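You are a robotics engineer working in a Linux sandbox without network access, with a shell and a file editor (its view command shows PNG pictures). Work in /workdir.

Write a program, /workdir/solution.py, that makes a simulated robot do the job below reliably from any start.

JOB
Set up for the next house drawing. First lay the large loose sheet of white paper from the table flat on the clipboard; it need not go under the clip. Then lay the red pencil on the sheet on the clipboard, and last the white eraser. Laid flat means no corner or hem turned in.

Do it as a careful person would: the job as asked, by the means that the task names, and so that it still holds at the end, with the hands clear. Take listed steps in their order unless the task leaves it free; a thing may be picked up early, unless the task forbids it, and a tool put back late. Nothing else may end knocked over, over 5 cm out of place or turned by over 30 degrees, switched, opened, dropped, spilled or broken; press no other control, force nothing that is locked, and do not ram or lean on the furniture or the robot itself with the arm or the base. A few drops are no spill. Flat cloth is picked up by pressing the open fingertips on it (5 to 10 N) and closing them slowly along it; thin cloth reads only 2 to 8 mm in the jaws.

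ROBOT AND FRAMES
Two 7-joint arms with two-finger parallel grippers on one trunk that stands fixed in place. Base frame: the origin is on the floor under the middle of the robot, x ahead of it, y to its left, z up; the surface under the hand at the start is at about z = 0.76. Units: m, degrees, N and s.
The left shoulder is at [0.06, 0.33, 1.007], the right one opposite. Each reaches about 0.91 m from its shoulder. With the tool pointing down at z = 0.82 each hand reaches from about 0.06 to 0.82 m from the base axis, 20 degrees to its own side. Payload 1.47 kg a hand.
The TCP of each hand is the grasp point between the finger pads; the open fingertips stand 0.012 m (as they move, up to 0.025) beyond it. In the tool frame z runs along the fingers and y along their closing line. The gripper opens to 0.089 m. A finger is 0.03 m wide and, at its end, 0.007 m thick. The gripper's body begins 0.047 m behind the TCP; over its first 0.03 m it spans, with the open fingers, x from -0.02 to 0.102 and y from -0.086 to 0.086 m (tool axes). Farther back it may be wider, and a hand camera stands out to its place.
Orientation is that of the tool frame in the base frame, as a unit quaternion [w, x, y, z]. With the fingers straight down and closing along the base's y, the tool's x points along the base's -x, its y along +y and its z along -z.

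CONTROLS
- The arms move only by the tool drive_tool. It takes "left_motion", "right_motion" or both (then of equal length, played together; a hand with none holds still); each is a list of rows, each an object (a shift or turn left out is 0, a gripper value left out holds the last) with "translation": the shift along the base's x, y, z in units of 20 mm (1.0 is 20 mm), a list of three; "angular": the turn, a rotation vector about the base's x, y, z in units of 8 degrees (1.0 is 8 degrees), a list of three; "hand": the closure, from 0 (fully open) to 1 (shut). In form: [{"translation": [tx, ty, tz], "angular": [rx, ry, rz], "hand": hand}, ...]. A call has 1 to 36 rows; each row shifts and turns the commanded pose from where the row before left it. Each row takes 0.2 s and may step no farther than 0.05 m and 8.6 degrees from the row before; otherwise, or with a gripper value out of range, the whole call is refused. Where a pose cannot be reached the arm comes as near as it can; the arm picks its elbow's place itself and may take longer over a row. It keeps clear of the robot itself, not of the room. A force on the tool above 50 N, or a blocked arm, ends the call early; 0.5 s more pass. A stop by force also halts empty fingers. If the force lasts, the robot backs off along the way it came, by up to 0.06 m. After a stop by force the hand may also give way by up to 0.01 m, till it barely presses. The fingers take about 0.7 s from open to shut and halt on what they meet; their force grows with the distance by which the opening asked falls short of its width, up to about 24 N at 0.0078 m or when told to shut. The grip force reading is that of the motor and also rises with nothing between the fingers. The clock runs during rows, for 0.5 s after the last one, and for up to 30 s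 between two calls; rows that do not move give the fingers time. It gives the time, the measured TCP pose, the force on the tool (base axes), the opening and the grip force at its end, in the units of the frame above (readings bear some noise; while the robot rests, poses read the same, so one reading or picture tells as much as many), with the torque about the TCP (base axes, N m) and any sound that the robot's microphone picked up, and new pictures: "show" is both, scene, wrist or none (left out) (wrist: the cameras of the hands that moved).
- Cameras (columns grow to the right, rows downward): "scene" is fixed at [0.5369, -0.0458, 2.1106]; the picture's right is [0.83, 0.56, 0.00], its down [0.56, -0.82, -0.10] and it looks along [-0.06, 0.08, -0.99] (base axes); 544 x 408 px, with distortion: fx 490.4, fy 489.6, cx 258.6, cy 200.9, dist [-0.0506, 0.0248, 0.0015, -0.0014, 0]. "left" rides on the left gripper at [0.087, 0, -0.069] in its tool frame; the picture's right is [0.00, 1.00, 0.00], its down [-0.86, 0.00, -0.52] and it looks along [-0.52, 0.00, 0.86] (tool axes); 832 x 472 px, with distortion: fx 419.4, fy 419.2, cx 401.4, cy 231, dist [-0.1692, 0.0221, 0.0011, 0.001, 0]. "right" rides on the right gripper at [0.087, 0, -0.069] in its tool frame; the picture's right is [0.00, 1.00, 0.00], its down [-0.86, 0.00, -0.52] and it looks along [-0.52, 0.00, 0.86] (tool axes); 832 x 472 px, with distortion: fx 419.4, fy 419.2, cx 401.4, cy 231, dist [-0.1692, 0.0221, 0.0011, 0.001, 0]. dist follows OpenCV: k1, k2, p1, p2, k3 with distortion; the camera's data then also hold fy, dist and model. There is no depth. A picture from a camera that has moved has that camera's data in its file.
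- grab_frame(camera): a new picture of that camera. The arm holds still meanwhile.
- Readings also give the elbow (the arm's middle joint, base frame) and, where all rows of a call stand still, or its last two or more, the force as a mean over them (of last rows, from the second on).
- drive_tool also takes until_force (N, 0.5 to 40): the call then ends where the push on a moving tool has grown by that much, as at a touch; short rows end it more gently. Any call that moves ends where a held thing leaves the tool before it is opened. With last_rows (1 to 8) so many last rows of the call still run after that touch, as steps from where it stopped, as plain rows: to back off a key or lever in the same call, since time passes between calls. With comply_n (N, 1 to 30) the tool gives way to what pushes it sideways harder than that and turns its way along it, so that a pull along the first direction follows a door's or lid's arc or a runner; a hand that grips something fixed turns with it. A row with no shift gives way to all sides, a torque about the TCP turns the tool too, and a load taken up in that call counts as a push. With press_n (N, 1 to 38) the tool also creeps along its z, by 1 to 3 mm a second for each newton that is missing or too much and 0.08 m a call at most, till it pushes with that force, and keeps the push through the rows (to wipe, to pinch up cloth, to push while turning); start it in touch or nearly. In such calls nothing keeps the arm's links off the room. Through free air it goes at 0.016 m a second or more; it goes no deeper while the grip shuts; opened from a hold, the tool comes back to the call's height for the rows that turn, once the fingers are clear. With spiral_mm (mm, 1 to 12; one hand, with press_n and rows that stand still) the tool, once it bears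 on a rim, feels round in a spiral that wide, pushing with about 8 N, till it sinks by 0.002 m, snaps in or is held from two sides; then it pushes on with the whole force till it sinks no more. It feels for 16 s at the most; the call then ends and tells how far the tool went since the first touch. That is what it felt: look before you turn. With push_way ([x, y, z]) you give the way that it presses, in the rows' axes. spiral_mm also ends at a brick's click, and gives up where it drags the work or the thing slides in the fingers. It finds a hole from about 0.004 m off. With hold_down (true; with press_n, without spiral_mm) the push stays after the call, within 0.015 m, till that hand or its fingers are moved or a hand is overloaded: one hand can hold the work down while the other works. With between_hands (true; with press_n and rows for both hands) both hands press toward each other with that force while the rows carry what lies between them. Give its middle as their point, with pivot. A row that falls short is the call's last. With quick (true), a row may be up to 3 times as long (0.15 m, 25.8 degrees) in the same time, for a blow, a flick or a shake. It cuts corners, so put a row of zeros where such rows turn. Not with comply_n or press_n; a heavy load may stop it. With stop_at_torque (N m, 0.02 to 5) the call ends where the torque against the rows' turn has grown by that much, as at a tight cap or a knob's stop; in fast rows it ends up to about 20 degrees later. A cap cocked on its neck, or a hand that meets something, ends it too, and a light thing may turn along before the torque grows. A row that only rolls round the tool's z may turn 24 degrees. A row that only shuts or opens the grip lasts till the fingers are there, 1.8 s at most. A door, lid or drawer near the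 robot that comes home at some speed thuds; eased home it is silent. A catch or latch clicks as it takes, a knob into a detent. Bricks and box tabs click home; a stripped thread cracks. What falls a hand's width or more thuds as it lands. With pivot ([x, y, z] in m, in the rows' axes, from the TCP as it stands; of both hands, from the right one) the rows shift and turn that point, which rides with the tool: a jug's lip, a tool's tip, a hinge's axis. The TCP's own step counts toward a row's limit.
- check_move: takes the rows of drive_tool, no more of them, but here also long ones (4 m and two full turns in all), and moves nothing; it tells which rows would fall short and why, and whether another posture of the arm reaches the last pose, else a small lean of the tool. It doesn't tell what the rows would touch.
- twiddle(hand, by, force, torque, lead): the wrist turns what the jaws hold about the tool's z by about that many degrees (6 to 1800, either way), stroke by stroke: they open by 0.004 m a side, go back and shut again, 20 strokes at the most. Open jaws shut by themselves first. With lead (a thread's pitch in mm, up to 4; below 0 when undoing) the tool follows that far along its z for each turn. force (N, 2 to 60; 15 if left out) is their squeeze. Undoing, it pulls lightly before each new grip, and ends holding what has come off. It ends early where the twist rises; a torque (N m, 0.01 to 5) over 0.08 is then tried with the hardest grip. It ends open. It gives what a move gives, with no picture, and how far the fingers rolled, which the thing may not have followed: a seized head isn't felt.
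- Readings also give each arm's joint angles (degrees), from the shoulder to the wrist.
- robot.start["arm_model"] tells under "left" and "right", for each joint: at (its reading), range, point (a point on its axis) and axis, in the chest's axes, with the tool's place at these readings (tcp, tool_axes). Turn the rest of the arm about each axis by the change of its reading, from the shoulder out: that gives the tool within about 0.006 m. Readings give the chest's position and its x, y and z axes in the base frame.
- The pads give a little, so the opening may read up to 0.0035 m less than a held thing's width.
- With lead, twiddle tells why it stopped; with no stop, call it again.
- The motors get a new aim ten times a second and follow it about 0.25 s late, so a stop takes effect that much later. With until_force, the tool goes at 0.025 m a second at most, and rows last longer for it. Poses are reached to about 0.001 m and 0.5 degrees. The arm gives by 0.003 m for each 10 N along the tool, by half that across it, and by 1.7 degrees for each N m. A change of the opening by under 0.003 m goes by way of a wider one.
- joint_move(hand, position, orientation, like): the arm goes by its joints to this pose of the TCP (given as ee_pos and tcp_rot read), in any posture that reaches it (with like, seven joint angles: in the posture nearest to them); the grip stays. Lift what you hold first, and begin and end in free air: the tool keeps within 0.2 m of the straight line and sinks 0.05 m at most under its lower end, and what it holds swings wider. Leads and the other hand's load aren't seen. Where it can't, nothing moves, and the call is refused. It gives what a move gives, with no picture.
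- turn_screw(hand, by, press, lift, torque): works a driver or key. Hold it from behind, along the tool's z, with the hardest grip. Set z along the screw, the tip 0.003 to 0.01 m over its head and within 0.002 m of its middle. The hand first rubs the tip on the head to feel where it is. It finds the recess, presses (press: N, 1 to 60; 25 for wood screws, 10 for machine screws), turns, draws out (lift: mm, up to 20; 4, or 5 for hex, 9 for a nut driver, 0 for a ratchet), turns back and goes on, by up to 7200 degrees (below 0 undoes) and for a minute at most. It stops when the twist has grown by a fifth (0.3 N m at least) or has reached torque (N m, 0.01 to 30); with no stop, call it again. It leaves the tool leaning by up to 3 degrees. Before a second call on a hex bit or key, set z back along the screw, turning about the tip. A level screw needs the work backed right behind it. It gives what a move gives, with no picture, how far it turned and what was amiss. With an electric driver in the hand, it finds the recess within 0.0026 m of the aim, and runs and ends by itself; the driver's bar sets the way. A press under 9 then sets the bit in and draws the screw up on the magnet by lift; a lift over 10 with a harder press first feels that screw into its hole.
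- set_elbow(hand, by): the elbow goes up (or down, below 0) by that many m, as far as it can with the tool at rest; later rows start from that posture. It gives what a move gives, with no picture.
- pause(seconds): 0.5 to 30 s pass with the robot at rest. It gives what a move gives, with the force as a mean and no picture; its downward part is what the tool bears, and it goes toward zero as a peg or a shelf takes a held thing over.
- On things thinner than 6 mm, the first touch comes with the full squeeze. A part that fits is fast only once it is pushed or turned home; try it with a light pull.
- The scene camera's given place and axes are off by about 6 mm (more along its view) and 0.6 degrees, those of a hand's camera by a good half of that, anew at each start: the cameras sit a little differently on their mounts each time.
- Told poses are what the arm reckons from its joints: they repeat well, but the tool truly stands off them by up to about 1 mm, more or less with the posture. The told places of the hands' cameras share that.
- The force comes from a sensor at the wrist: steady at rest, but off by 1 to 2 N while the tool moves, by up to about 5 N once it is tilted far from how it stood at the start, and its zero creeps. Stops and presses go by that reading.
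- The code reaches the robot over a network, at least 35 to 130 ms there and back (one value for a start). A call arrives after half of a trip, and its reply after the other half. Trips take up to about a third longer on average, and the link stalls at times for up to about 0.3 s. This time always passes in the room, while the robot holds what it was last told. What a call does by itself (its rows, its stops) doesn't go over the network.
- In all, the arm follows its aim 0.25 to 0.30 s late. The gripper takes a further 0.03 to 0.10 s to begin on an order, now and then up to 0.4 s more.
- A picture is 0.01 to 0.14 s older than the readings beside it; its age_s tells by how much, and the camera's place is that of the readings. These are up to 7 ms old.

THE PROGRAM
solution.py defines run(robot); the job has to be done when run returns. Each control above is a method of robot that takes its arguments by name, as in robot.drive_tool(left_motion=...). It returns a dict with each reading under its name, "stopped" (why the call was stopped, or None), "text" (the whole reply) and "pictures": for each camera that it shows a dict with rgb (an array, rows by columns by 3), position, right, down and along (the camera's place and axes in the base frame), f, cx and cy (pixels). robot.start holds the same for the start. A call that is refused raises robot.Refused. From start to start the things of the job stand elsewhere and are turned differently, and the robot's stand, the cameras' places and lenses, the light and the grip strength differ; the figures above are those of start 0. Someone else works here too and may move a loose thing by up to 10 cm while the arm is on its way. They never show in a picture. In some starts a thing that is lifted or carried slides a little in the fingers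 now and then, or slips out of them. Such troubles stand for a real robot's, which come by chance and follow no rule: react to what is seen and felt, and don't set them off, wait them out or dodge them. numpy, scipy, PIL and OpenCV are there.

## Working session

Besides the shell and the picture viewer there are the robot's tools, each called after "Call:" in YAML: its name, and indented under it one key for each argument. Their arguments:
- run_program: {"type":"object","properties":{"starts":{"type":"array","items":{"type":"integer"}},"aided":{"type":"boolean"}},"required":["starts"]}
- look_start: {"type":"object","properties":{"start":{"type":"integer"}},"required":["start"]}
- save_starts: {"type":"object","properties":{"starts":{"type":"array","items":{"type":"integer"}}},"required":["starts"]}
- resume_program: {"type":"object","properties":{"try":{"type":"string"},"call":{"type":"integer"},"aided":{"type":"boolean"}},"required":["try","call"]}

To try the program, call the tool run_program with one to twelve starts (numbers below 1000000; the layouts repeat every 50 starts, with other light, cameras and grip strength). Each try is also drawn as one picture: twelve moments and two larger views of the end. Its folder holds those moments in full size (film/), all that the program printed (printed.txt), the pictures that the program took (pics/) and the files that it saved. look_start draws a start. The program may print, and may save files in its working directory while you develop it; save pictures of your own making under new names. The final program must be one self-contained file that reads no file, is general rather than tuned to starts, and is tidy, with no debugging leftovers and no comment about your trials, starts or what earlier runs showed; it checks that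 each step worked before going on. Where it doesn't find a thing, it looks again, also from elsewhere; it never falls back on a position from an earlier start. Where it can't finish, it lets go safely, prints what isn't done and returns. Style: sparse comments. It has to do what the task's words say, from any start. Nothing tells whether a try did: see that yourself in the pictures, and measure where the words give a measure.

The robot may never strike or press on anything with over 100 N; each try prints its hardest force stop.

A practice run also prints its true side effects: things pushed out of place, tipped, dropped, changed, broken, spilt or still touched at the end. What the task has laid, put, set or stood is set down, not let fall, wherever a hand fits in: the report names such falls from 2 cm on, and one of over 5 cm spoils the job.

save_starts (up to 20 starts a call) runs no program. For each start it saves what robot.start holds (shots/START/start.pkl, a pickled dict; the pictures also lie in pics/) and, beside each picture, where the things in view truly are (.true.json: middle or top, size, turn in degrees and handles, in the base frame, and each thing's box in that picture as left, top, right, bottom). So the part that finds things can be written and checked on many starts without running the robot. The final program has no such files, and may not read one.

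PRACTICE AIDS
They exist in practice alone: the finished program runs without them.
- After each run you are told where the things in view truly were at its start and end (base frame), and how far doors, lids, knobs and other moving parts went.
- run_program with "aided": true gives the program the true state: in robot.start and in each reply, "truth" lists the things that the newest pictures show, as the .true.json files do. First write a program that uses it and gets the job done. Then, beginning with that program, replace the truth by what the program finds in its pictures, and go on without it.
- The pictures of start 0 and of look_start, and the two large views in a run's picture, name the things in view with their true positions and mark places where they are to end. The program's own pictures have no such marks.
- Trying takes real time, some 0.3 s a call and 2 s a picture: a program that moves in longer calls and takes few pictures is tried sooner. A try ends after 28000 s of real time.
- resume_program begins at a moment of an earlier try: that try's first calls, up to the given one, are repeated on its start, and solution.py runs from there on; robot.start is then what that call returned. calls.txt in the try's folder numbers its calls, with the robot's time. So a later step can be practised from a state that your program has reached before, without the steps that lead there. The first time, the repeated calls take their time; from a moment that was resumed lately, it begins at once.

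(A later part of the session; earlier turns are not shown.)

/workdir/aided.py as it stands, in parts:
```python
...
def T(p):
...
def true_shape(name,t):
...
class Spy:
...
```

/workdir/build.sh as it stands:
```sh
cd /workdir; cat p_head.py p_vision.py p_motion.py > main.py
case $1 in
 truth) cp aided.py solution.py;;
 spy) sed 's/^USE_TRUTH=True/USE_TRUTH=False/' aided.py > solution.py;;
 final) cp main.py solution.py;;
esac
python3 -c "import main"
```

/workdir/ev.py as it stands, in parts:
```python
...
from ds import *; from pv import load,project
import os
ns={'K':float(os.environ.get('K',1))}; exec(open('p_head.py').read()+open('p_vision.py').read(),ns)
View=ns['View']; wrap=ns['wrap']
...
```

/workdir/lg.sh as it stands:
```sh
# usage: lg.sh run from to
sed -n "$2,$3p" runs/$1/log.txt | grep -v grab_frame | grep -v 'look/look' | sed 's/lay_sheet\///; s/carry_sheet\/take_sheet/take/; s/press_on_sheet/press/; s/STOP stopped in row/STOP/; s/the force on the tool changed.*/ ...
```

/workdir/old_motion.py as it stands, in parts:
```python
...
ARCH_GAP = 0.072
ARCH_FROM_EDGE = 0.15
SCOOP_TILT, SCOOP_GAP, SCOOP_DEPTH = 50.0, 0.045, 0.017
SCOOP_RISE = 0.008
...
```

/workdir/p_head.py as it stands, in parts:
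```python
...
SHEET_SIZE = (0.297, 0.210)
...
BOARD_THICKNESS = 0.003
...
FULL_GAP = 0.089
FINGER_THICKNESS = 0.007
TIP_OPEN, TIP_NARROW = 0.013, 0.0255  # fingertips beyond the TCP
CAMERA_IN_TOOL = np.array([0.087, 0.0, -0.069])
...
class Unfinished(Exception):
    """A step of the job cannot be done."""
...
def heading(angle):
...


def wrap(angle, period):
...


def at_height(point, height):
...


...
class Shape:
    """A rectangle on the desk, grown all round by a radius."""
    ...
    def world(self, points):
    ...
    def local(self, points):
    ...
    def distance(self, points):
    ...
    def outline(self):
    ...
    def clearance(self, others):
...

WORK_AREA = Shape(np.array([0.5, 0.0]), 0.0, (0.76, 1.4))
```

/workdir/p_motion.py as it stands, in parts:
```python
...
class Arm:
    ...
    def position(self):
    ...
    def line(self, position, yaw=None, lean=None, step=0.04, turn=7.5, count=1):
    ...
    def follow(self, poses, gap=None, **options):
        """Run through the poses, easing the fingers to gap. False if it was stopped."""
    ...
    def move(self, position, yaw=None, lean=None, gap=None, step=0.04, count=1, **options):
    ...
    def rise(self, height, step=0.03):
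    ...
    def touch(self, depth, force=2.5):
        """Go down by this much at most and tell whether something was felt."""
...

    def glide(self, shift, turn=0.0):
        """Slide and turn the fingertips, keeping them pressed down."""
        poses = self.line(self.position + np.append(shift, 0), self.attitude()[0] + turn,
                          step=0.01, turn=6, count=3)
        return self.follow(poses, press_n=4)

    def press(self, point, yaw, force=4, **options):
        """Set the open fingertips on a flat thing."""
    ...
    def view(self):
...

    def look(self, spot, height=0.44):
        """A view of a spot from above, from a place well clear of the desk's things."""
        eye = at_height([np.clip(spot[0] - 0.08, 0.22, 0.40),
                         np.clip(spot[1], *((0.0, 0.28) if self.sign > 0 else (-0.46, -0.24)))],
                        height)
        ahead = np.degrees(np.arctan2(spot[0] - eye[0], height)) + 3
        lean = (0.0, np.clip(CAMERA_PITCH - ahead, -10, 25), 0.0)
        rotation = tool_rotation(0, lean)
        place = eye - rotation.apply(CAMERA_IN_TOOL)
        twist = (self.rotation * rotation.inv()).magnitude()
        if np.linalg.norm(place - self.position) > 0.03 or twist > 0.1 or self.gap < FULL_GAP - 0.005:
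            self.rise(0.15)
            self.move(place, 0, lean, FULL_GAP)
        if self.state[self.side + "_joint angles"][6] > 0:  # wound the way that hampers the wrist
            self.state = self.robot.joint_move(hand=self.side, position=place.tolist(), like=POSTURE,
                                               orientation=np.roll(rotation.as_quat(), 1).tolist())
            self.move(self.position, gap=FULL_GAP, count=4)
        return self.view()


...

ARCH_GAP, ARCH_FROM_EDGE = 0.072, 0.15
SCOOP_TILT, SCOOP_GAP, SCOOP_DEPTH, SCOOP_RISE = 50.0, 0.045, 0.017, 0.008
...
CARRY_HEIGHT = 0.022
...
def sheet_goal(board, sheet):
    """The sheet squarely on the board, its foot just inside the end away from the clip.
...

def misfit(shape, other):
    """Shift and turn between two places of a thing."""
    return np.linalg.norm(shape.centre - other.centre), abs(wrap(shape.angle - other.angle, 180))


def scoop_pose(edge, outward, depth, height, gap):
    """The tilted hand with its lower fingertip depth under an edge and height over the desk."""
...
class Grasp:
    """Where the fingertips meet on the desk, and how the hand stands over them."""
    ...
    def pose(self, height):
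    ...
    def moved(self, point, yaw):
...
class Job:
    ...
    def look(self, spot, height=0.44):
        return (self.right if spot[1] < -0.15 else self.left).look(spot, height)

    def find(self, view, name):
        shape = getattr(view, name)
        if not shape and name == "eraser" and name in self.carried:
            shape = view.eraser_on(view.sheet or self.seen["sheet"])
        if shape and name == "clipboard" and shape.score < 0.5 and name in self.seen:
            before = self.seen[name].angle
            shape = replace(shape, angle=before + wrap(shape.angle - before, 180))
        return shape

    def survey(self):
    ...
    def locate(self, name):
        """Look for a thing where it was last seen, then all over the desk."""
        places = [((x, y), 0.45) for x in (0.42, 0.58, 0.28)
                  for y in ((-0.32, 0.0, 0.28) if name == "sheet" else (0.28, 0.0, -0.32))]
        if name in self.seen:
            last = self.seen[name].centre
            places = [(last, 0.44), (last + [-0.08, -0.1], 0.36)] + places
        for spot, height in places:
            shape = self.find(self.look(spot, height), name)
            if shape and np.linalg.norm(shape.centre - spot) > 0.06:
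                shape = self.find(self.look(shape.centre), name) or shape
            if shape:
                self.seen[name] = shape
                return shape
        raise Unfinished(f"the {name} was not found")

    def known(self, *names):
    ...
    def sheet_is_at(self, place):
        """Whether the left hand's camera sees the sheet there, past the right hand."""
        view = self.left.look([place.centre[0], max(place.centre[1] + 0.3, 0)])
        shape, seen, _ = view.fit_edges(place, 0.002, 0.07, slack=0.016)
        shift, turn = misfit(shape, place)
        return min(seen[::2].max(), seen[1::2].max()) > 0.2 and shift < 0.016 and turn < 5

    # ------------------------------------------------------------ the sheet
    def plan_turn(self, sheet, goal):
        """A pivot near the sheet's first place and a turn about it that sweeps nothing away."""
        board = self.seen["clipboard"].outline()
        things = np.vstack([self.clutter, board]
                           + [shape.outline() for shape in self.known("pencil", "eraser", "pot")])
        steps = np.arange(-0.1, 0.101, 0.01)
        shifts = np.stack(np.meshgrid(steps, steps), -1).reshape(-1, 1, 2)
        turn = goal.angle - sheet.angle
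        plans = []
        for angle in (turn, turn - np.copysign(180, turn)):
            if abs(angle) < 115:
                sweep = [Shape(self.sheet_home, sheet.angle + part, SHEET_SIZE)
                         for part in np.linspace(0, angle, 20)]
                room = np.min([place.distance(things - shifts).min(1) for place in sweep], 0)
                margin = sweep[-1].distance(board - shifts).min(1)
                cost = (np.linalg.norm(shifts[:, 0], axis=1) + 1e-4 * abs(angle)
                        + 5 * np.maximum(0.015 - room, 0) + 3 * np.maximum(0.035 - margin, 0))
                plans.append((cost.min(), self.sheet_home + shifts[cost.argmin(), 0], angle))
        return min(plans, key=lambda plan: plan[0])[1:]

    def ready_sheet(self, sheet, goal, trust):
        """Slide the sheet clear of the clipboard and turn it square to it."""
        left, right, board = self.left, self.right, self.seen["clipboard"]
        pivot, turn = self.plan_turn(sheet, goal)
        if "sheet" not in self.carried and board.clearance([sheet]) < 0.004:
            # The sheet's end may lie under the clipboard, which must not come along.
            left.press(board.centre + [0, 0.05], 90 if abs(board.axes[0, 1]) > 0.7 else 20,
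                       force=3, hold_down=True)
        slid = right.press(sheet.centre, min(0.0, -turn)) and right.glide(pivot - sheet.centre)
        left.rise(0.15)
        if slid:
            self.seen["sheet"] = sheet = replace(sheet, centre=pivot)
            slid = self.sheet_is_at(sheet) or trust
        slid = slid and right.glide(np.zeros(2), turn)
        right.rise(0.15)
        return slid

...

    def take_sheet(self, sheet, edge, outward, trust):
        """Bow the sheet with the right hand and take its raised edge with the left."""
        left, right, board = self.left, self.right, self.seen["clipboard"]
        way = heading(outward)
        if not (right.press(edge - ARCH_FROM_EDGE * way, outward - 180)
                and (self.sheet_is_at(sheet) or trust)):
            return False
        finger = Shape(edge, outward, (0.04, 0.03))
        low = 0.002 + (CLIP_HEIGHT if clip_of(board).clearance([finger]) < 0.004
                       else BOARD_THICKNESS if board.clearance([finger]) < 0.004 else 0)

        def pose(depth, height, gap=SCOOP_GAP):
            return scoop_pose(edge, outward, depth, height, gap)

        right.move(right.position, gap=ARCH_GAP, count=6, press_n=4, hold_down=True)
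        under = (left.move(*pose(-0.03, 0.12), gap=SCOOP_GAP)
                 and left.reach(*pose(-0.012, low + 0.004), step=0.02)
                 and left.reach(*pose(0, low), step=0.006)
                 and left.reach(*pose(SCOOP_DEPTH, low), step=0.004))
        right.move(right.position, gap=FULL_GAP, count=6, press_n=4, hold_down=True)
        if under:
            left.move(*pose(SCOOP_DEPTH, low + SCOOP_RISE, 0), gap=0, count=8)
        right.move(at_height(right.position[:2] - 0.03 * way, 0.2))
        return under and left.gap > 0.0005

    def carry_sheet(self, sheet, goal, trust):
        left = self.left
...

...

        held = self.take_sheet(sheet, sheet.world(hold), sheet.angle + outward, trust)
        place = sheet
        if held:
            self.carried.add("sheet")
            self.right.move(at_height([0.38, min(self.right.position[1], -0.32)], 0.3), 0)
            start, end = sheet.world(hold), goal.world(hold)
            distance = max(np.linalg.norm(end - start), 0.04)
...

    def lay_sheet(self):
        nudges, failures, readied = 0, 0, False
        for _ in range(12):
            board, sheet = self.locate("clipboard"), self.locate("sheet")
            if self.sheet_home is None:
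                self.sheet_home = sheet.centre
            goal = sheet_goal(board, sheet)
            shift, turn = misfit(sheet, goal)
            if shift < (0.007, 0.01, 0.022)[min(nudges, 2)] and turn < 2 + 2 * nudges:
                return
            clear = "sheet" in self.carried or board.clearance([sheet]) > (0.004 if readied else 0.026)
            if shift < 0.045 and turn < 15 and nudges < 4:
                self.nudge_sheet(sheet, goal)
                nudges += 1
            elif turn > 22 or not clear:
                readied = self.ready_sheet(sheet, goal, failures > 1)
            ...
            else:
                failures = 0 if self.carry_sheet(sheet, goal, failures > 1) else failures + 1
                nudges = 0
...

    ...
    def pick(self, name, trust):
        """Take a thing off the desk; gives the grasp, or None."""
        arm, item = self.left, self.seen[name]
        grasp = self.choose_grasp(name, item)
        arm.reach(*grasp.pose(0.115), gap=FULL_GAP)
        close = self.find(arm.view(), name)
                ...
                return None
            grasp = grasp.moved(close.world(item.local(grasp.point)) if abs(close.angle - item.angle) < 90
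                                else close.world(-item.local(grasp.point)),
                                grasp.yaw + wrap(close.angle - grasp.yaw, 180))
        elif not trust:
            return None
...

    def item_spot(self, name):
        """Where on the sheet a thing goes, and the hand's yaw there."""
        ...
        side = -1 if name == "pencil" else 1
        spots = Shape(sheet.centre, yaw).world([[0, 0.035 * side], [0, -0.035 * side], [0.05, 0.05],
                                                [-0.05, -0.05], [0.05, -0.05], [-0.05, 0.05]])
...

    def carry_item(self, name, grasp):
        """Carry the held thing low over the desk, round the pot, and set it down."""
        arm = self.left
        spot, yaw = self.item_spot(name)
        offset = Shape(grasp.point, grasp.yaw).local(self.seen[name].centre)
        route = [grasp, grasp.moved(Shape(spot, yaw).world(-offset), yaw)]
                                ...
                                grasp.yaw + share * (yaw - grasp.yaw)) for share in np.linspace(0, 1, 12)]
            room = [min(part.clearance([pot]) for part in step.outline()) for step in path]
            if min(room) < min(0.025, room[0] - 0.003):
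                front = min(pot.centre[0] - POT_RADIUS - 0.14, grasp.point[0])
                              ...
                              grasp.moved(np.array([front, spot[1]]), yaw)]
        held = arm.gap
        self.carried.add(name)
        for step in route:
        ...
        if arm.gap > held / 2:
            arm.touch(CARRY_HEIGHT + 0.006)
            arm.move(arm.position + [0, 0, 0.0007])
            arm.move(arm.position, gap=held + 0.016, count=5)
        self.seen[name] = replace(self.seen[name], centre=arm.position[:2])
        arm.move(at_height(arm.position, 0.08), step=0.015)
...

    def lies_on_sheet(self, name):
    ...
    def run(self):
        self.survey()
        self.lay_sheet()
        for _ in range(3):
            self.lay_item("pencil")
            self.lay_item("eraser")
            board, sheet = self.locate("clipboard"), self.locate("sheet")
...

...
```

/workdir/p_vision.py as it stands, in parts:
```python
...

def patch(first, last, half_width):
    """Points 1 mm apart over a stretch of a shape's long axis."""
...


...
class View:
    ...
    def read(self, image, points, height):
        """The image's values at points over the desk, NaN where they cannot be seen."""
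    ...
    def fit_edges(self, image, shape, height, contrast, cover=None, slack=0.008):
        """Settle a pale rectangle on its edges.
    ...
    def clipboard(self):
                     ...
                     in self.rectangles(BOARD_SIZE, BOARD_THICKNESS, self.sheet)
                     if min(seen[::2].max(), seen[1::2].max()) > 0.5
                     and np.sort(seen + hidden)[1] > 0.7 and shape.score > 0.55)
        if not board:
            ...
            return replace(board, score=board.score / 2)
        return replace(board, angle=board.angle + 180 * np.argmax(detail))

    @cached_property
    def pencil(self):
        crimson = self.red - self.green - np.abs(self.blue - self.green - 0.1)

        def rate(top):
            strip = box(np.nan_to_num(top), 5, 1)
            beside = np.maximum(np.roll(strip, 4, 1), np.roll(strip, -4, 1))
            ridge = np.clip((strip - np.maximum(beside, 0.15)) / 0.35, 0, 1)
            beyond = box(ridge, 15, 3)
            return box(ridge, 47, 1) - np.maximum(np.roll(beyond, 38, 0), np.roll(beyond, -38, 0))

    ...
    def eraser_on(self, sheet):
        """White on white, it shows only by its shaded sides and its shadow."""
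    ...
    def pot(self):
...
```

```bash
cd /workdir; cp v/p_vision_a.py p_vision.py; cp p_motion.py v/p_motion_a.py; python3 - <<'E'
def sub(s,a,b):
    assert s.count(a)==1,(s.count(a),a)
    return s.replace(a,b)
s=open('p_vision.py').read()
s=sub(s,'''        return replace(board, angle=board.angle + 180 * np.argmax(detail))
''','''        return replace(board, angle=board.angle + 180 * np.argmax(detail))

    def clipboard_near(self, before):
        """Once the sheet covers it, its clip and much of its rim may not show."""
        board = self.clipboard
        if board and board.score > 0.55:
            return board
        if board and misfit(board, before)[1] < 20:
            return replace(board, angle=before.angle + wrap(board.angle - before.angle, 180))
        board, seen, _ = self.fit_edges(before, BOARD_THICKNESS, 0.07, self.sheet)
        return board if both_ways(seen) > 0.5 else None
''')
s=sub(s,'''if min(seen[::2].max(), seen[1::2].max()) > 0.5
                     and np.sort(seen + hidden)[1] > 0.7 and shape.score > 0.55)''','''if both_ways(seen) > 0.5 and np.sort(seen + hidden)[1] > 0.7 and shape.score > 0.55)''')
s=sub(s,'''def patch(first''','''def both_ways(seen):
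    """How well a rectangle's seen sides fix it in its worse direction."""
    return min(seen[::2].max(), seen[1::2].max())


def patch(first''')
open('p_vision.py','w').write(s)

s=open('p_head.py').read()
s=sub(s,'''WORK_AREA =''','''def misfit(shape, other):
    """Shift and turn between two places of a thing."""
    return np.linalg.norm(shape.centre - other.centre), abs(wrap(shape.angle - other.angle, 180))


WORK_AREA =''')
s=sub(s,"TIP_OPEN, TIP_NARROW = 0.013, 0.0255  # fingertips beyond the TCP","FINGERTIP = 0.0255  # beyond the TCP, with the fingers nearly shut")
open('p_head.py','w').write(s)

s=open('p_motion.py').read()
s=s.replace('TIP_NARROW','FINGERTIP')
s=sub(s,'''def misfit(shape, other):
    """Shift and turn between two places of a thing."""
    return np.linalg.norm(shape.centre - other.centre), abs(wrap(shape.angle - other.angle, 180))


''','')
s=sub(s,'''    def glide(self''','''    def set_down(self, height):
        """Come down to this height, backing off at once from an earlier touch."""
        poses = self.line(at_height(self.position, height), step=0.0015)
        lowest, rotation = poses[-1]
        self.follow(poses[-35:] + [(lowest + [0, 0, 0.0015], rotation)], until_force=1, last_rows=1)

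    def glide(self''')
s=sub(s,'''    def look(self, spot, height=0.44):
        """A view of a spot from above, from a place well clear of the desk's things."""''','''    def hover(self, spot, height=0.44):
        """Aim the camera at a spot from above, well clear of the desk's things."""''')
s=sub(s,'''            self.move(self.position, gap=FULL_GAP, count=4)
        return self.view()
''','''            self.move(self.position, gap=FULL_GAP, count=4)
''')
s=sub(s,"ARCH_GAP, ARCH_FROM_EDGE = 0.072, 0.15","ARCH_SLACK, ARCH_FROM_EDGE = 0.009, 0.15")
s=sub(s,'''        return (self.right if spot[1] < -0.15 else self.left).look(spot, height)

    def find(self, view, name):
        shape = getattr(view, name)
        if not shape and name == "eraser" and name in self.carried:
            shape = view.eraser_on(view.sheet or self.seen["sheet"])
        if shape and name == "clipboard" and shape.score < 0.5 and name in self.seen:
            before = self.seen[name].angle
            shape = replace(shape, angle=before + wrap(shape.angle - before, 180))
        return shape
''','''        arm = self.right if spot[1] < -0.15 else self.left
        if arm is self.left and self.right.position[1] > -0.23:
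            self.park_right()
        arm.hover(spot, height)
        return arm.view()

    def park_right(self):
        self.right.rise(0.15)
        self.right.move(at_height([0.38, min(self.right.position[1], -0.32)], 0.3), 0)

    def watch(self, sheet):
        """Put the left hand where it sees the sheet and leaves room for the right."""
        self.left.hover([sheet.centre[0], max(sheet.centre[1] + 0.3, 0)])

    def find(self, view, name):
        if name == "clipboard" and name in self.seen:
            return view.clipboard_near(self.seen[name])
        if name == "eraser" and name in self.carried:
            return view.eraser or view.eraser_on(view.sheet or self.seen["sheet"])
        return getattr(view, name)
''')
s=sub(s,'''        view = self.left.look([place.centre[0], max(place.centre[1] + 0.3, 0)])
        shape, seen, _ = view.fit_edges(place, 0.002, 0.07, slack=0.016)
        shift, turn = misfit(shape, place)
        return min(seen[::2].max(), seen[1::2].max()) > 0.2 and shift < 0.016 and turn < 5
''','''        self.watch(place)
        shape, seen, _ = self.left.view().fit_edges(place, 0.002, 0.07, slack=0.016)
        shift, turn = misfit(shape, place)
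        return both_ways(seen) > 0.2 and shift < 0.016 and turn < 5
''')
s=sub(s,'''                       force=3, hold_down=True)
        slid =''','''                       force=3, hold_down=True)
        else:
            self.watch(sheet)
        slid =''')
s=sub(s,'''        turn = goal.angle - sheet.angle
        if self.left.press(sheet.centre, 25):
            self.left.glide(goal.centre - sheet.centre, turn)
            self.seen["sheet"] = goal
        self.left.rise(0.15)
''','''        """Slide the sheet home with the fingertips, set beside whatever lies on it."""
        items, tall = self.known("pencil", "eraser"), self.known("pot")
        across = wrap(sheet.angle - 55, 180) + 55

        def room(option):
            hand = Grasp(sheet.world(option[0]), option[1], np.zeros(3))
            return min(0.012, Shape(hand.point, hand.yaw, (0.03, 0.105)).clearance(items),
                       *(part.clearance(tall) - 0.015 for part in hand.outline()))

        spot, yaw = max([((0, 0), 25), ((0, 0), 115)]
                        + [((along, 0), across) for along in (0.08, -0.08, 0.1, -0.1)], key=room)
        if self.left.press(sheet.world(spot), yaw):
            self.left.glide(goal.world(spot) - sheet.world(spot), goal.angle - sheet.angle)
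            self.seen["sheet"] = goal
        self.left.rise(0.15)
''')
s=sub(s,"def take_sheet(self, sheet, edge, outward, trust):","def take_sheet(self, sheet, edge, outward, failures):")
s=sub(s,'''        way = heading(outward)
        if not (right.press(edge - ARCH_FROM_EDGE * way, outward - 180)
                and (self.sheet_is_at(sheet) or trust)):''','''        way = heading(outward)
        self.watch(sheet)
        if not (right.press(edge - ARCH_FROM_EDGE * way, outward - 180)
                and (self.sheet_is_at(sheet) or failures > 1)):''')
s=sub(s,'''        right.move(right.position, gap=ARCH_GAP, count=6, press_n=4, hold_down=True)
''','''        bowed = right.gap - ARCH_SLACK - 0.002 * min(failures, 4)
        for _ in range(2):
            if right.gap > bowed + 0.003:
                right.move(right.position, gap=bowed, count=3, press_n=4, hold_down=True)
''')
s=sub(s,"right.move(right.position, gap=FULL_GAP, count=6, press_n=4, hold_down=True)","right.move(right.position, gap=FULL_GAP, count=4, press_n=4, hold_down=True)")
s=sub(s,"def carry_sheet(self, sheet, goal, trust):","def carry_sheet(self, sheet, goal, failures):")
s=sub(s,"sheet.angle + outward, trust)","sheet.angle + outward, failures)")
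s=sub(s,'''            self.right.move(at_height([0.38, min(self.right.position[1], -0.32)], 0.3), 0)
            start''','''            self.park_right()
            start''')
s=sub(s,"self.carry_sheet(sheet, goal, failures > 1)","self.carry_sheet(sheet, goal, failures)")
s=sub(s,'''    def lay_sheet(self):
        nudges, failures, readied = 0, 0, False
        for _ in range(12):
            board, sheet = self.locate("clipboard"), self.locate("sheet")
            if self.sheet_home is None:
                self.sheet_home = sheet.centre
            goal = sheet_goal(board, sheet)
            shift, turn = misfit(sheet, goal)
            if shift < (0.007, 0.01, 0.022)[min(nudges, 2)] and turn < 2 + 2 * nudges:
                return
            clear = "sheet" in self.carried or board.clearance([sheet]) > (0.004 if readied else 0.026)
            if shift < 0.045 and turn < 15 and nudges < 4:
''','''    def lay_sheet(self):
        loaded = "pencil" in self.carried
        nudges, failures, readied = 0, 0, False
        for _ in range(12):
            board, sheet = self.locate("clipboard"), self.locate("sheet")
            if self.sheet_home is None:
                self.sheet_home = sheet.centre
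            goal = sheet_goal(board, sheet)
            shift, turn = misfit(sheet, goal)
            limit = (0.008, 0.012, 0.022)[min(nudges + loaded, 2)]
            if shift < limit and turn < 2 + 2 * (nudges + loaded):
                return
            clear = "sheet" in self.carried or board.clearance([sheet]) > (0.004 if readied else 0.026)
            if loaded or (shift < 0.045 and turn < 15 and nudges < 4):
''')
s=sub(s,'''            grasp = grasp.moved(close.world(item.local(grasp.point)) if abs(close.angle - item.angle) < 90
                                else close.world(-item.local(grasp.point)),
                                grasp.yaw + wrap(close.angle - grasp.yaw, 180))
''','''            turn = wrap(close.angle - item.angle, 180)
            point = Shape(close.centre, item.angle + turn).world(item.local(grasp.point))
            grasp = grasp.moved(point, grasp.yaw + turn)
''')
s=sub(s,"[[0, 0.035 * side], [0, -0.035 * side],","[[0, 0.03 * side], [0, -0.03 * side],")
s=sub(s,'''            room = [min(part.clearance([pot]) for part in step.outline()) for step in path]
''','''            room = [pot.clearance(step.outline() + [Shape(step.point, step.yaw, item.size)])
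                    for step in path]
''')
s=sub(s,'''        arm = self.left
        spot, yaw = self.item_spot(name)
        offset = Shape(grasp.point, grasp.yaw).local(self.seen[name].centre)''','''        arm, item = self.left, self.seen[name]
        spot, yaw = self.item_spot(name)
        offset = Shape(grasp.point, grasp.yaw).local(item.centre)''')
s=sub(s,'''        held = arm.gap
        self.carried.add(name)''','''        held, level = arm.gap, arm.height + 0.002
        if self.seen["clipboard"].distance(grasp.point) > 0:
            level += BOARD_THICKNESS
        self.carried.add(name)''')
s=sub(s,'''            arm.touch(CARRY_HEIGHT + 0.006)
            arm.move(arm.position + [0, 0, 0.0007])
''','''            arm.set_down(level)  # pressing on it would make the sheet creep
''')
s=sub(s,"self.seen[name] = replace(self.seen[name], centre=arm.position[:2])","self.seen[name] = replace(item, centre=arm.position[:2])")
s=sub(s,'''                last = self.seen[name]
                self.locate("sheet")
                self.seen[name] = last
''','''                self.locate("sheet")
''')
s=sub(s,'''            board, sheet = self.locate("clipboard"), self.locate("sheet")
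            if misfit(sheet, sheet_goal(board, sheet))[0] > 0.035:
                raise Unfinished("the sheet has moved off its place on the clipboard")
            if self.lies_on_sheet("pencil"):
                return
        raise Unfinished("the pencil does not stay on the sheet")''','''            self.lay_sheet()
            if self.lies_on_sheet("pencil") and self.lies_on_sheet("eraser"):
                return
        raise Unfinished("the pencil and the eraser do not stay on the sheet")''')
open('p_motion.py','w').write(s)
s=open('ev.py').read()
s=s.replace("import os\nns={'K':float(os.environ.get('K',1))};","ns={};")
open('ev.py','w').write(s)
E
sh build.sh spy
cat > brief.sh <<'E'
# usage: brief.sh run  -> condensed log
sh lg.sh $1 1 2000 ${2:-125} | grep -v 'press/\|reach l\|reach r\|can_reach\|hover\|/rise\|pick l\|park_right' 
E
```

```text
(no output)
```

Call:
run_program:
  starts: [54,2,12,25]
  aided: true

```text
start 54: the program ran to its end; ended at 205 s after 134 calls; force stops 0; side effects: none; picture: runs/020_start54/film.png
truly, at the start (base frame, m): scrap paper sheet middle [0.48, -0.34, 0.76], its own corners [[0.374, -0.488, 0.76], [0.583, -0.49, 0.76], [0.587, -0.193, 0.76], [0.377, -0.191, 0.76]], 100% lying open; clipboard top [0.538, -0.012, 0.763], turned 90.0 degrees; two B pencil middle [0.407, 0.232, 0.764], turned -11.0 degrees; eraser middle [0.273, -0.019, 0.766], turned 44.0 degrees; wire clip middle [0.532, -0.15, 0.766], turned to -0.8 degrees (shut -1.0, open 75.0); clipboard middle [0.534, -0.035, 0.764], turned 90.0 degrees; pencil pot middle [0.624, 0.207, 0.81], turned -90.0 degrees; lamp head middle [0.6, 0.514, 1.061], turned to 0.0 degrees (shut -25.0, open 20.0)
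truly, at the end (base frame, m): scrap paper sheet middle [0.537, -0.014, 0.764], its own corners [[0.426, -0.159, 0.768], [0.636, -0.166, 0.77], [0.647, 0.131, 0.763], [0.437, 0.138, 0.763]], 100% lying open; clipboard top [0.538, -0.012, 0.763], turned 90.0 degrees; two B pencil middle [0.568, -0.014, 0.767], turned 88.0 degrees; eraser middle [0.509, -0.017, 0.769], turned 88.0 degrees; clipboard middle [0.534, -0.035, 0.764], turned 90.0 degrees; hard pencil middle [0.517, -0.6, 0.764], turned -8.0 degrees; soft pencil middle [0.512, -0.635, 0.764], turned 3.0 degrees; wire clip middle [0.532, -0.15, 0.765], turned to -0.8 degrees (shut -1.0, open 75.0); pencil pot middle [0.624, 0.207, 0.81], turned -90.0 degrees; colour pencil middle [0.707, -0.535, 0.764], turned 1.0 degrees; colour pencil middle [0.717, -0.5, 0.764], turned -2.0 degrees
truly, parts that move: wire clip turns from -1 (shut) to 75 (open) degrees: -0.8 at the start, -0.8 to -0.8 on the way, -0.8 at the end; lamp head turns from -25 (shut) to 20 (open) degrees: 0 at the start, 0 to 0 on the way, 0 at the end; lamp switch turns from -10 (shut) to 10 (open) degrees: 10 at the start, 10 to 10 on the way, 10 at the end; ink pad lid turns from 0 (shut) to 172 (open) degrees: 172 at the start, 172 to 172 on the way, 172 at the end; shavings drawer slides from 0 (shut) to 50 (open) mm: 0 at the start, 0 to 0 on the way, 0 at the end

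start 2: the program ran to its end; ended at 192 s after 116 calls; force stops 0; side effects: none; picture: runs/020_start2/film.png
truly, at the start (base frame, m): scrap paper sheet middle [0.484, -0.34, 0.76], its own corners [[0.38, -0.49, 0.76], [0.59, -0.488, 0.76], [0.587, -0.191, 0.76], [0.377, -0.193, 0.76]], 100% lying open; clipboard top [0.553, -0.046, 0.763], turned -85.0 degrees; two B pencil middle [0.357, 0.449, 0.764], turned -61.0 degrees; eraser middle [0.353, -0.093, 0.766], turned -83.0 degrees; wire clip middle [0.544, 0.092, 0.765], turned to -0.8 degrees (shut -1.0, open 75.0); clipboard middle [0.554, -0.022, 0.764], turned -85.0 degrees; pencil pot middle [0.707, 0.229, 0.81], turned -90.0 degrees; lamp head middle [0.6, 0.514, 1.061], turned to 0.0 degrees (shut -25.0, open 20.0); lamp switch middle [0.568, 0.507, 0.793], turned to 10.0 degrees (shut -10.0, open 10.0)
truly, at the end (base frame, m): scrap paper sheet middle [0.554, -0.048, 0.764], its own corners [[0.461, -0.204, 0.763], [0.67, -0.188, 0.763], [0.648, 0.108, 0.769], [0.438, 0.092, 0.769]], 100% lying open; clipboard top [0.553, -0.046, 0.763], turned -85.0 degrees; two B pencil middle [0.582, -0.047, 0.767], turned -85.0 degrees; eraser middle [0.522, -0.051, 0.769], turned -85.0 degrees; clipboard middle [0.554, -0.022, 0.764], turned -85.0 degrees; wire clip middle [0.544, 0.092, 0.765], turned to -0.8 degrees (shut -1.0, open 75.0); hard pencil middle [0.6, -0.578, 0.764], turned -8.0 degrees; soft pencil middle [0.595, -0.613, 0.764], turned 3.0 degrees
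truly, parts that move: wire clip turns from -1 (shut) to 75 (open) degrees: -0.8 at the start, -0.8 to -0.8 on the way, -0.8 at the end; lamp head turns from -25 (shut) to 20 (open) degrees: 0 at the start, 0 to 0 on the way, 0 at the end; lamp switch turns from -10 (shut) to 10 (open) degrees: 10 at the start, 10 to 10 on the way, 10 at the end; shavings drawer slides from 0 (shut) to 50 (open) mm: 0 at the start, 0 to 0 on the way, 0 at the end

start 12: the program ran to its end; ended at 214 s after 131 calls; force stops 0; side effects: none; picture: runs/020_start12/film.png
truly, at the start (base frame, m): scrap paper sheet middle [0.43, -0.24, 0.76], its own corners [[0.323, -0.387, 0.76], [0.533, -0.39, 0.76], [0.537, -0.093, 0.76], [0.327, -0.09, 0.76]], 100% lying open; clipboard top [0.518, 0.086, 0.763], turned 180.0 degrees; two B pencil middle [0.514, 0.491, 0.764], turned 134.0 degrees; eraser middle [0.239, 0.319, 0.766], turned 85.0 degrees; lamp head middle [0.55, 0.614, 1.061], turned to 0.0 degrees (shut -25.0, open 20.0); clipboard middle [0.541, 0.082, 0.764], turned 180.0 degrees; pencil pot middle [0.657, 0.337, 0.81], turned -90.0 degrees; lamp switch middle [0.518, 0.607, 0.793], turned to 10.0 degrees (shut -10.0, open 10.0); wire clip middle [0.656, 0.08, 0.765], turned to -0.8 degrees (shut -1.0, open 75.0); drawing lamp middle [0.55, 0.635, 0.922], turned -90.0 degrees; broad set square middle [0.823, 0.399, 0.761], turned -82.0 degrees; long ruler middle [0.788, 0.04, 0.761], turned 88.0 degrees
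truly, at the end (base frame, m): scrap paper sheet middle [0.519, 0.077, 0.764], its own corners [[0.372, 0.183, 0.763], [0.37, -0.027, 0.763], [0.667, -0.029, 0.768], [0.668, 0.181, 0.77]], 100% lying open; clipboard top [0.518, 0.086, 0.763], turned 180.0 degrees; two B pencil middle [0.55, 0.078, 0.767], turned 90.0 degrees; eraser middle [0.49, 0.076, 0.769], turned 90.0 degrees; clipboard middle [0.541, 0.082, 0.764], turned 180.0 degrees; hard pencil middle [0.55, -0.47, 0.764], turned -8.0 degrees; soft pencil middle [0.545, -0.505, 0.764], turned 3.0 degrees
truly, parts that move: lamp head turns from -25 (shut) to 20 (open) degrees: 0 at the start, 0 to 0 on the way, 0 at the end; lamp switch turns from -10 (shut) to 10 (open) degrees: 10 at the start, 10 to 10 on the way, 10 at the end; wire clip turns from -1 (shut) to 75 (open) degrees: -0.8 at the start, -0.8 to -0.8 on the way, -0.8 at the end; shavings drawer slides from 0 (shut) to 50 (open) mm: 0 at the start, 0 to 0 on the way, 0 at the end

start 25: the program ran to its end; ended at 185 s after 119 calls; force stops 0; side effects: none; picture: runs/020_start25/film.png
truly, at the start (base frame, m): scrap paper sheet middle [0.43, -0.289, 0.76], its own corners [[0.323, -0.436, 0.76], [0.533, -0.439, 0.76], [0.538, -0.142, 0.76], [0.328, -0.139, 0.76]], 100% lying open; clipboard top [0.543, 0.037, 0.763], turned 97.0 degrees; two B pencil middle [0.474, 0.273, 0.764], turned 42.0 degrees; eraser middle [0.365, 0.003, 0.766], turned -8.0 degrees; wire clip middle [0.555, -0.101, 0.766], turned to -0.8 degrees (shut -1.0, open 75.0); clipboard middle [0.542, 0.013, 0.764], turned 97.0 degrees; lamp head middle [0.55, 0.564, 1.061], turned to 0.0 degrees (shut -25.0, open 20.0); pencil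 pot middle [0.657, 0.283, 0.81], turned -90.0 degrees
truly, at the end (base frame, m): scrap paper sheet middle [0.537, 0.038, 0.764], its own corners [[0.448, -0.121, 0.768], [0.657, -0.1, 0.77], [0.627, 0.196, 0.763], [0.418, 0.175, 0.763]], 100% lying open; clipboard top [0.543, 0.036, 0.763], turned 97.0 degrees; two B pencil middle [0.564, 0.04, 0.767], turned 96.0 degrees; eraser middle [0.507, 0.032, 0.769], turned 96.0 degrees; clipboard middle [0.542, 0.013, 0.764], turned 97.0 degrees; hard pencil middle [0.55, -0.524, 0.764], turned -8.0 degrees; soft pencil middle [0.545, -0.559, 0.764], turned 3.0 degrees; wire clip middle [0.555, -0.101, 0.765], turned to -0.8 degrees (shut -1.0, open 75.0); pencil pot middle [0.657, 0.283, 0.81], turned -90.0 degrees
truly, parts that move: wire clip turns from -1 (shut) to 75 (open) degrees: -0.8 at the start, -0.8 to -0.8 on the way, -0.8 at the end; lamp head turns from -25 (shut) to 20 (open) degrees: 0 at the start, 0 to 0 on the way, 0 at the end; ink pad lid turns from 0 (shut) to 172 (open) degrees: 172 at the start, 172 to 172 on the way, 172 at the end; shavings drawer slides from 0 (shut) to 50 (open) mm: 0 at the start, 0 to 0 on the way, 0 at the end; lamp switch turns from -10 (shut) to 10 (open) degrees: 10 at the start, 10 to 10 on the way, 10 at the end; tin lid turns from 0 (shut) to 110 (open) degrees: -0 at the start, -0 to -0 on the way, -0 at the end
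```

```bash
cd /workdir; cat > vb.sh <<'E'
# usage: vb.sh run -> very brief log
grep -E '\?|>>|SHORT|held thing|take_sheet l|set_down|nudge_sheet/glide|ready_sheet/glide' runs/$1/log.txt | sed 's/lay_sheet\///; s/lay_item\///; s/carry_sheet\/take_sheet/take/; s/scrap paper //; s/stopped in row//; s/the force on the tool changed.*/force/; s/ ez[0-9.]* j7 [-0-9.]*//; s/two B //; s/  */ /g' | cut -c1-${2:-100}
E
sh vb.sh 020_start12; echo; sh vb.sh 020_start2
```

```text
 ? survey {'sheet': ([0.429, -0.238], 1.0), 'clipboard': ([0.538, 0.081], 0.91), 'pencil': ([0.506, 
 ? clipboard [0.54 0.082] 179.5 s0.95 err [-1. 0.] -0.5
 ? sheet [ 0.429 -0.237] 89.4 s0.98 err [-1. 3.] 0.2
21 39.8 ready_sheet/glide r p[0.4291, -0.2365, 0.7734] F[-0.7, -0.3, 3.7] g0.0888 
 ? sheet_is_at True
23 43.5 ready_sheet/glide r p[0.4293, -0.2359, 0.7733] F[0.1, -0.1, 2.8] g0.0888 
 ? clipboard [0.541 0.082] 179.4 s0.95 err [-0. 0.] -0.6
 ? sheet [ 0.425 -0.235] -0.4 s1.00 err [-1. 3.] -0.0
 ? sheet_is_at True
37 65.6 take l p[0.4275, -0.0952, 0.9193] F[1.0, 0.3, -1.1] g0.0451 
 >> sheet [0.428, -0.238, 0.763] 0.777 0.99
42 74.3 take l p[0.426, -0.1299, 0.792] F[0.9, -2.3, -0.6] g0.0016 
 >> sheet [0.427, -0.227, 0.774] 0.818 0.95
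 >> sheet [0.509, 0.049, 0.777] 0.819 0.96
 >> sheet [0.519, 0.081, 0.767] 0.787 1.0
 >> sheet [0.52, 0.076, 0.767] 0.786 1.0
 ? clipboard [0.54 0.082] 179.5 s0.77 err [-1. -0.] -0.5
 ? sheet [0.521 0.076] -0.2 s1.00 err [ 2. -0.] 0.3
 ? pencil [0.504 0.494] 133.1 s0.68 err [-10. 3.] -0.9
 ? pencil [0.512 0.492] 134.1 s0.91 err [-2. 1.] 0.1
 >> pencil [0.513, 0.491, 0.785] 134.0 
 >> pencil [0.457, 0.491, 0.785] 134.0 
67 116.2 carry_item l p[0.4775, 0.2893, 0.8084] F[0.4, -0.9, 0.3] g0.0 STOP 9 (left hand): the held 
 >> pencil [0.486, 0.446, 0.764] 126.0 
 ? sheet [0.521 0.078] 0.0 s1.00 err [2. 1.] 0.5
 ? pencil [0.481 0.444] 126.0 s0.77 err [-5. -2.] -0.0
 ? pencil [0.481 0.445] 125.9 s0.76 err [-5. -1.] -0.1
 ? pencil [0.486 0.446] 126.2 s0.96 err [-0. -0.] 0.2
 >> pencil [0.485, 0.445, 0.784] 126.0 
 >> pencil [0.551, 0.077, 0.786] 90.0 
86 147.8 carry_item/set_down l p[0.5516, 0.0777, 0.7929] F[0.2, 0.3, -0.1] g0.0072 
 >> pencil [0.552, 0.078, 0.77] 90.0 
 ? sheet [0.521 0.076] -0.1 s1.00 err [ 2. -1.] 0.3
 ? pencil [0.55 0.075] 90.1 s0.98 err [-0. -3.] 0.1
 ? eraser [0.24 0.32] 85.9 s1.00 err [1. 1.] 0.9
 ? eraser [0.24 0.32] 85.1 s1.00 err [1. 1.] 0.1
 >> eraser [0.262, 0.401, 0.766] 84.0 
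 ? eraser [0.262 0.4 ] 84.5 s1.00 err [-0. -1.] 0.5
 ? eraser [0.262 0.4 ] 84.7 s1.00 err [-0. -1.] 0.7
 ? eraser [0.262 0.403] 84.0 s1.00 err [0. 2.] -0.0
 >> eraser [0.261, 0.4, 0.788] 84.0 
 >> eraser [0.49, 0.076, 0.788] 90.0 
121 200.1 carry_item/set_down l p[0.4909, 0.0775, 0.7917] F[0.3, 0.6, -0.5] g0.0199 
 >> eraser [0.491, 0.076, 0.772] 90.0 
 ? sheet [0.521 0.077] -0.1 s1.00 err [ 2. -0.] 0.3
 ? eraser [0.49 0.077] 90.0 s0.76 err [0. 1.] 0.0
 ? clipboard [0.54 0.082] 179.5 s0.77 err [-1. 0.] -0.5
 ? sheet [0.521 0.077] -0.0 s1.00 err [ 2. -0.] 0.3
 ? pencil [0.55 0.074] 89.8 s0.98 err [-0. -4.] -0.2
 ? eraser [0.49 0.077] 90.0 s0.75 err [0. 1.] 0.0

 ? survey {'sheet': ([0.48, -0.339], 0.84), 'clipboard': ([0.549, -0.025], 0.85), 'pencil': ([0.348,
 ? clipboard [ 0.551 -0.022] 274.9 s0.91 err [-3. -0.] -0.1
 ? sheet [ 0.48 -0.34] 90.7 s0.83 err [-3. 1.] 0.1
25 47.5 ready_sheet/glide r p[0.4806, -0.3892, 0.7735] F[-0.4, 0.3, 2.2] g0.0887 
 >> sheet [0.484, -0.39, 0.76] 0.761 1.0
 ? sheet_is_at True
29 53.6 ready_sheet/glide r p[0.4807, -0.3894, 0.7735] F[-0.1, 0.5, 3.1] g0.0887 
 ? clipboard [ 0.551 -0.022] 274.9 s0.98 err [-3. -0.] -0.1
 ? sheet [ 0.48 -0.389] 95.0 s1.00 err [-4. 1.] 0.2
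 ? sheet_is_at True
 >> sheet [0.485, -0.39, 0.766] 0.778 0.99
43 74.9 take l p[0.465, -0.2057, 0.9195] F[-0.6, 2.0, 0.9] g0.045 
 >> sheet [0.485, -0.391, 0.762] 0.779 1.0
48 83.2 take l p[0.467, -0.2383, 0.7918] F[0.1, 0.3, 0.8] g0.0015 
 >> sheet [0.482, -0.38, 0.771] 0.82 0.97
 >> sheet [0.546, -0.075, 0.773] 0.821 0.97
 >> sheet [0.554, -0.045, 0.766] 0.789 1.0
 >> sheet [0.555, -0.049, 0.766] 0.788 1.0
 ? clipboard [ 0.551 -0.025] 274.9 s0.76 err [-3. -3.] -0.1
 ? sheet [ 0.552 -0.047] 94.5 s0.98 err [-3. 1.] 0.1
 ? pencil [0.349 0.454] 118.7 s0.97 err [-8. 5.] -0.3
 ? pencil [0.356 0.449] 119.8 s0.95 err [-1. 0.] 0.8
 >> pencil [0.312, 0.484, 0.764] -60.0 
 ? pencil [0.306 0.486] 119.9 s0.98 err [-6. 2.] -0.1
 ? pencil [0.305 0.486] 120.0 s0.98 err [-7. 2.] -0.0
 ? pencil [0.309 0.487] 120.1 s0.96 err [-3. 3.] 0.1
 >> pencil [0.311, 0.484, 0.786] -60.0 
 >> pencil [0.582, -0.047, 0.786] -85.0 
86 148.9 carry_item/set_down l p[0.5807, -0.0436, 0.7923] F[0.2, -0.1, -0.1] g0.0081 
 >> pencil [0.582, -0.047, 0.771] -85.0 
 >> pencil [0.582, -0.047, 0.767] -85.0 
 ? sheet [ 0.551 -0.047] 94.4 s0.98 err [-3. 1.] 0.1
 ? pencil [ 0.579 -0.042] 94.9 s0.98 err [-3. 5.] -0.1
 ? eraser [ 0.351 -0.089] 96.7 s1.00 err [-2. 4.] -0.3
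 ? eraser [ 0.352 -0.092] 96.6 s1.00 err [-1. 1.] -0.4
 >> eraser [0.353, -0.092, 0.788] -83.0 
 >> eraser [0.522, -0.051, 0.788] -85.0 
106 178.5 carry_item/set_down l p[0.5216, -0.0504, 0.7924] F[0.5, 0.3, -0.1] g0.0201 
 >> eraser [0.523, -0.051, 0.773] -85.0 
 >> eraser [0.522, -0.051, 0.769] -85.0 
 ? sheet [ 0.552 -0.046] 94.5 s0.99 err [-3. 2.] 0.1
 ? eraser [ 0.519 -0.048] 90.0 s0.76 err [-3. 3.] -5.0
 ? clipboard [ 0.551 -0.025] 274.9 s0.76 err [-3. -3.] -0.1
 ? sheet [ 0.551 -0.047] 94.5 s0.99 err [-3. 1.] 0.1
 ? pencil [ 0.579 -0.043] 95.1 s0.99 err [-3. 4.] 0.1
 ? eraser [ 0.519 -0.048] 90.0 s0.77 err [-3. 3.] -5.0
```

View /workdir/runs/020_start12/film.png

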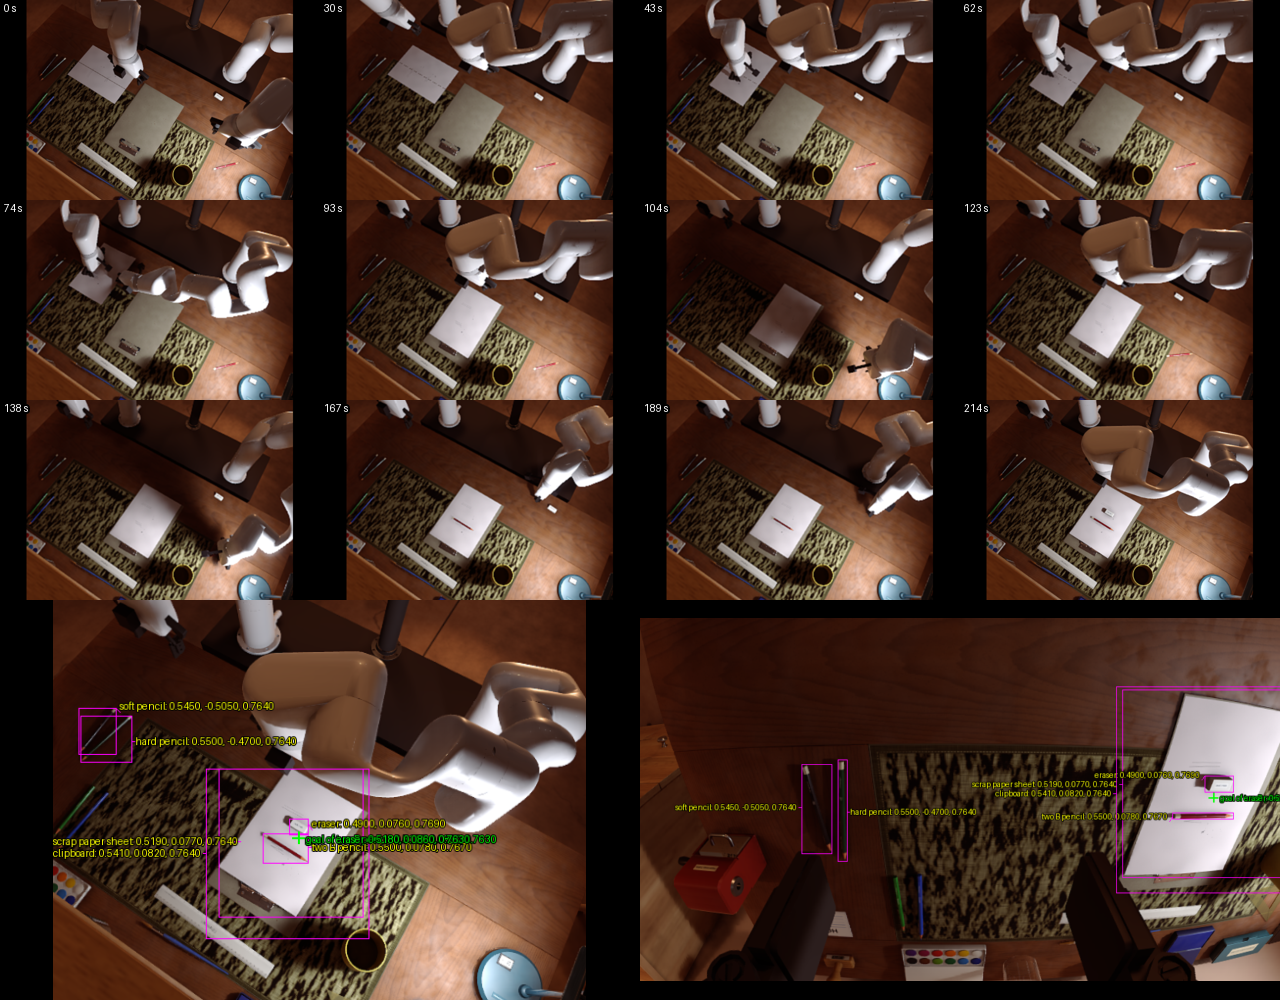

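```bash
cd /workdir; python3 - <<'E'
def sub(s,a,b):
    assert s.count(a)==1,(s.count(a),a)
    return s.replace(a,b)
s=open('p_motion.py').read()
s=sub(s,"ARCH_SLACK, ARCH_FROM_EDGE = 0.009, 0.15","ARCH_FROM_EDGE = 0.15\nARCH_SLACK = (0.009, 0.012)  # at a short and at a long edge; more would leave a dent")
s=sub(s,"bowed = right.gap - ARCH_SLACK - 0.002 * min(failures, 4)","slack = ARCH_SLACK[round((outward - sheet.angle) / 90) % 2]\n        bowed = right.gap - slack - 0.002 * min(failures, 4)")
open('p_motion.py','w').write(s)
E
sh build.sh spy
for r in 12 2 54; do grep -B1 '>> eraser.*0.78' runs/020_start$r/log.txt | head -2 | cut -c1-90; done
cat > h_edge.py <<'E'
import sys; sys.path.insert(0,'/workdir')
import numpy as np, main as M, aided as A
def run(robot):
    A.LOG=open('log.txt','w'); r=A.Spy(robot); j=M.Job(r); a=j.left
    a.state=r.drive_tool(left_motion=[{}],show='scene')
    def upd(t):
        for n in M.THINGS:
            s=A.true_shape(n,t)
            if s: j.seen[n]=s
    upd(A.T(a.state))
    M.Job.find=lambda self,view,name: A.true_shape(name,A.T(view.camera))
    rng=np.random.default_rng(int(a.position[0]*1e4))
    sh=j.seen['sheet']
    sides=[k for k in range(4) if M.heading(sh.angle+90*k)@np.array([-0.7,0.7])>0.3]
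    for i,d in enumerate((0.03,0.018,0.008,0.0,-0.008,-0.016,0.013,-0.003)):
        k=sides[i%len(sides)]
        p=sh.centre+(M.SHEET_SIZE[k%2]/2+d)*M.heading(sh.angle+90*k)+rng.uniform(-0.06,0.03)*M.heading(sh.angle+90*k+90)
        g=M.Grasp(p,rng.uniform(10,130),np.zeros(3))
        a.move(*g.pose(0.022),step=0.03); a.move(a.position,gap=0.04,count=2); a.rise(0.15)
        v=j.look(p); upd(A.T(v.camera)); j.look(p+[-0.08,-0.1],0.36)
        for _ in range(3):
            if j.pick('eraser',True): break
            upd(A.T(j.look(p).camera))
        else: print('pick failed',i); return
        a.move(M.at_height(a.position,0.048))
E
cp h_edge.py solution.py
```

```text
119 192.5 lay_item/carry_item l p[0.2615, 0.4027, 0.8071] F[0.2, 0.2, -0.7] g0.0199 ez1.02
      >> eraser [0.261, 0.4, 0.788] 84.0  
104 173.2 lay_item/carry_item l p[0.3521, -0.0912, 0.807] F[0.1, 0.3, -0.3] g0.0201 ez1.24
      >> eraser [0.353, -0.092, 0.788] -83.0  
122 185.6 lay_item/carry_item l p[0.2734, -0.0189, 0.8068] F[0.2, 0.2, -0.2] g0.0199 ez1.2
      >> eraser [0.274, -0.019, 0.788] 44.0  
```

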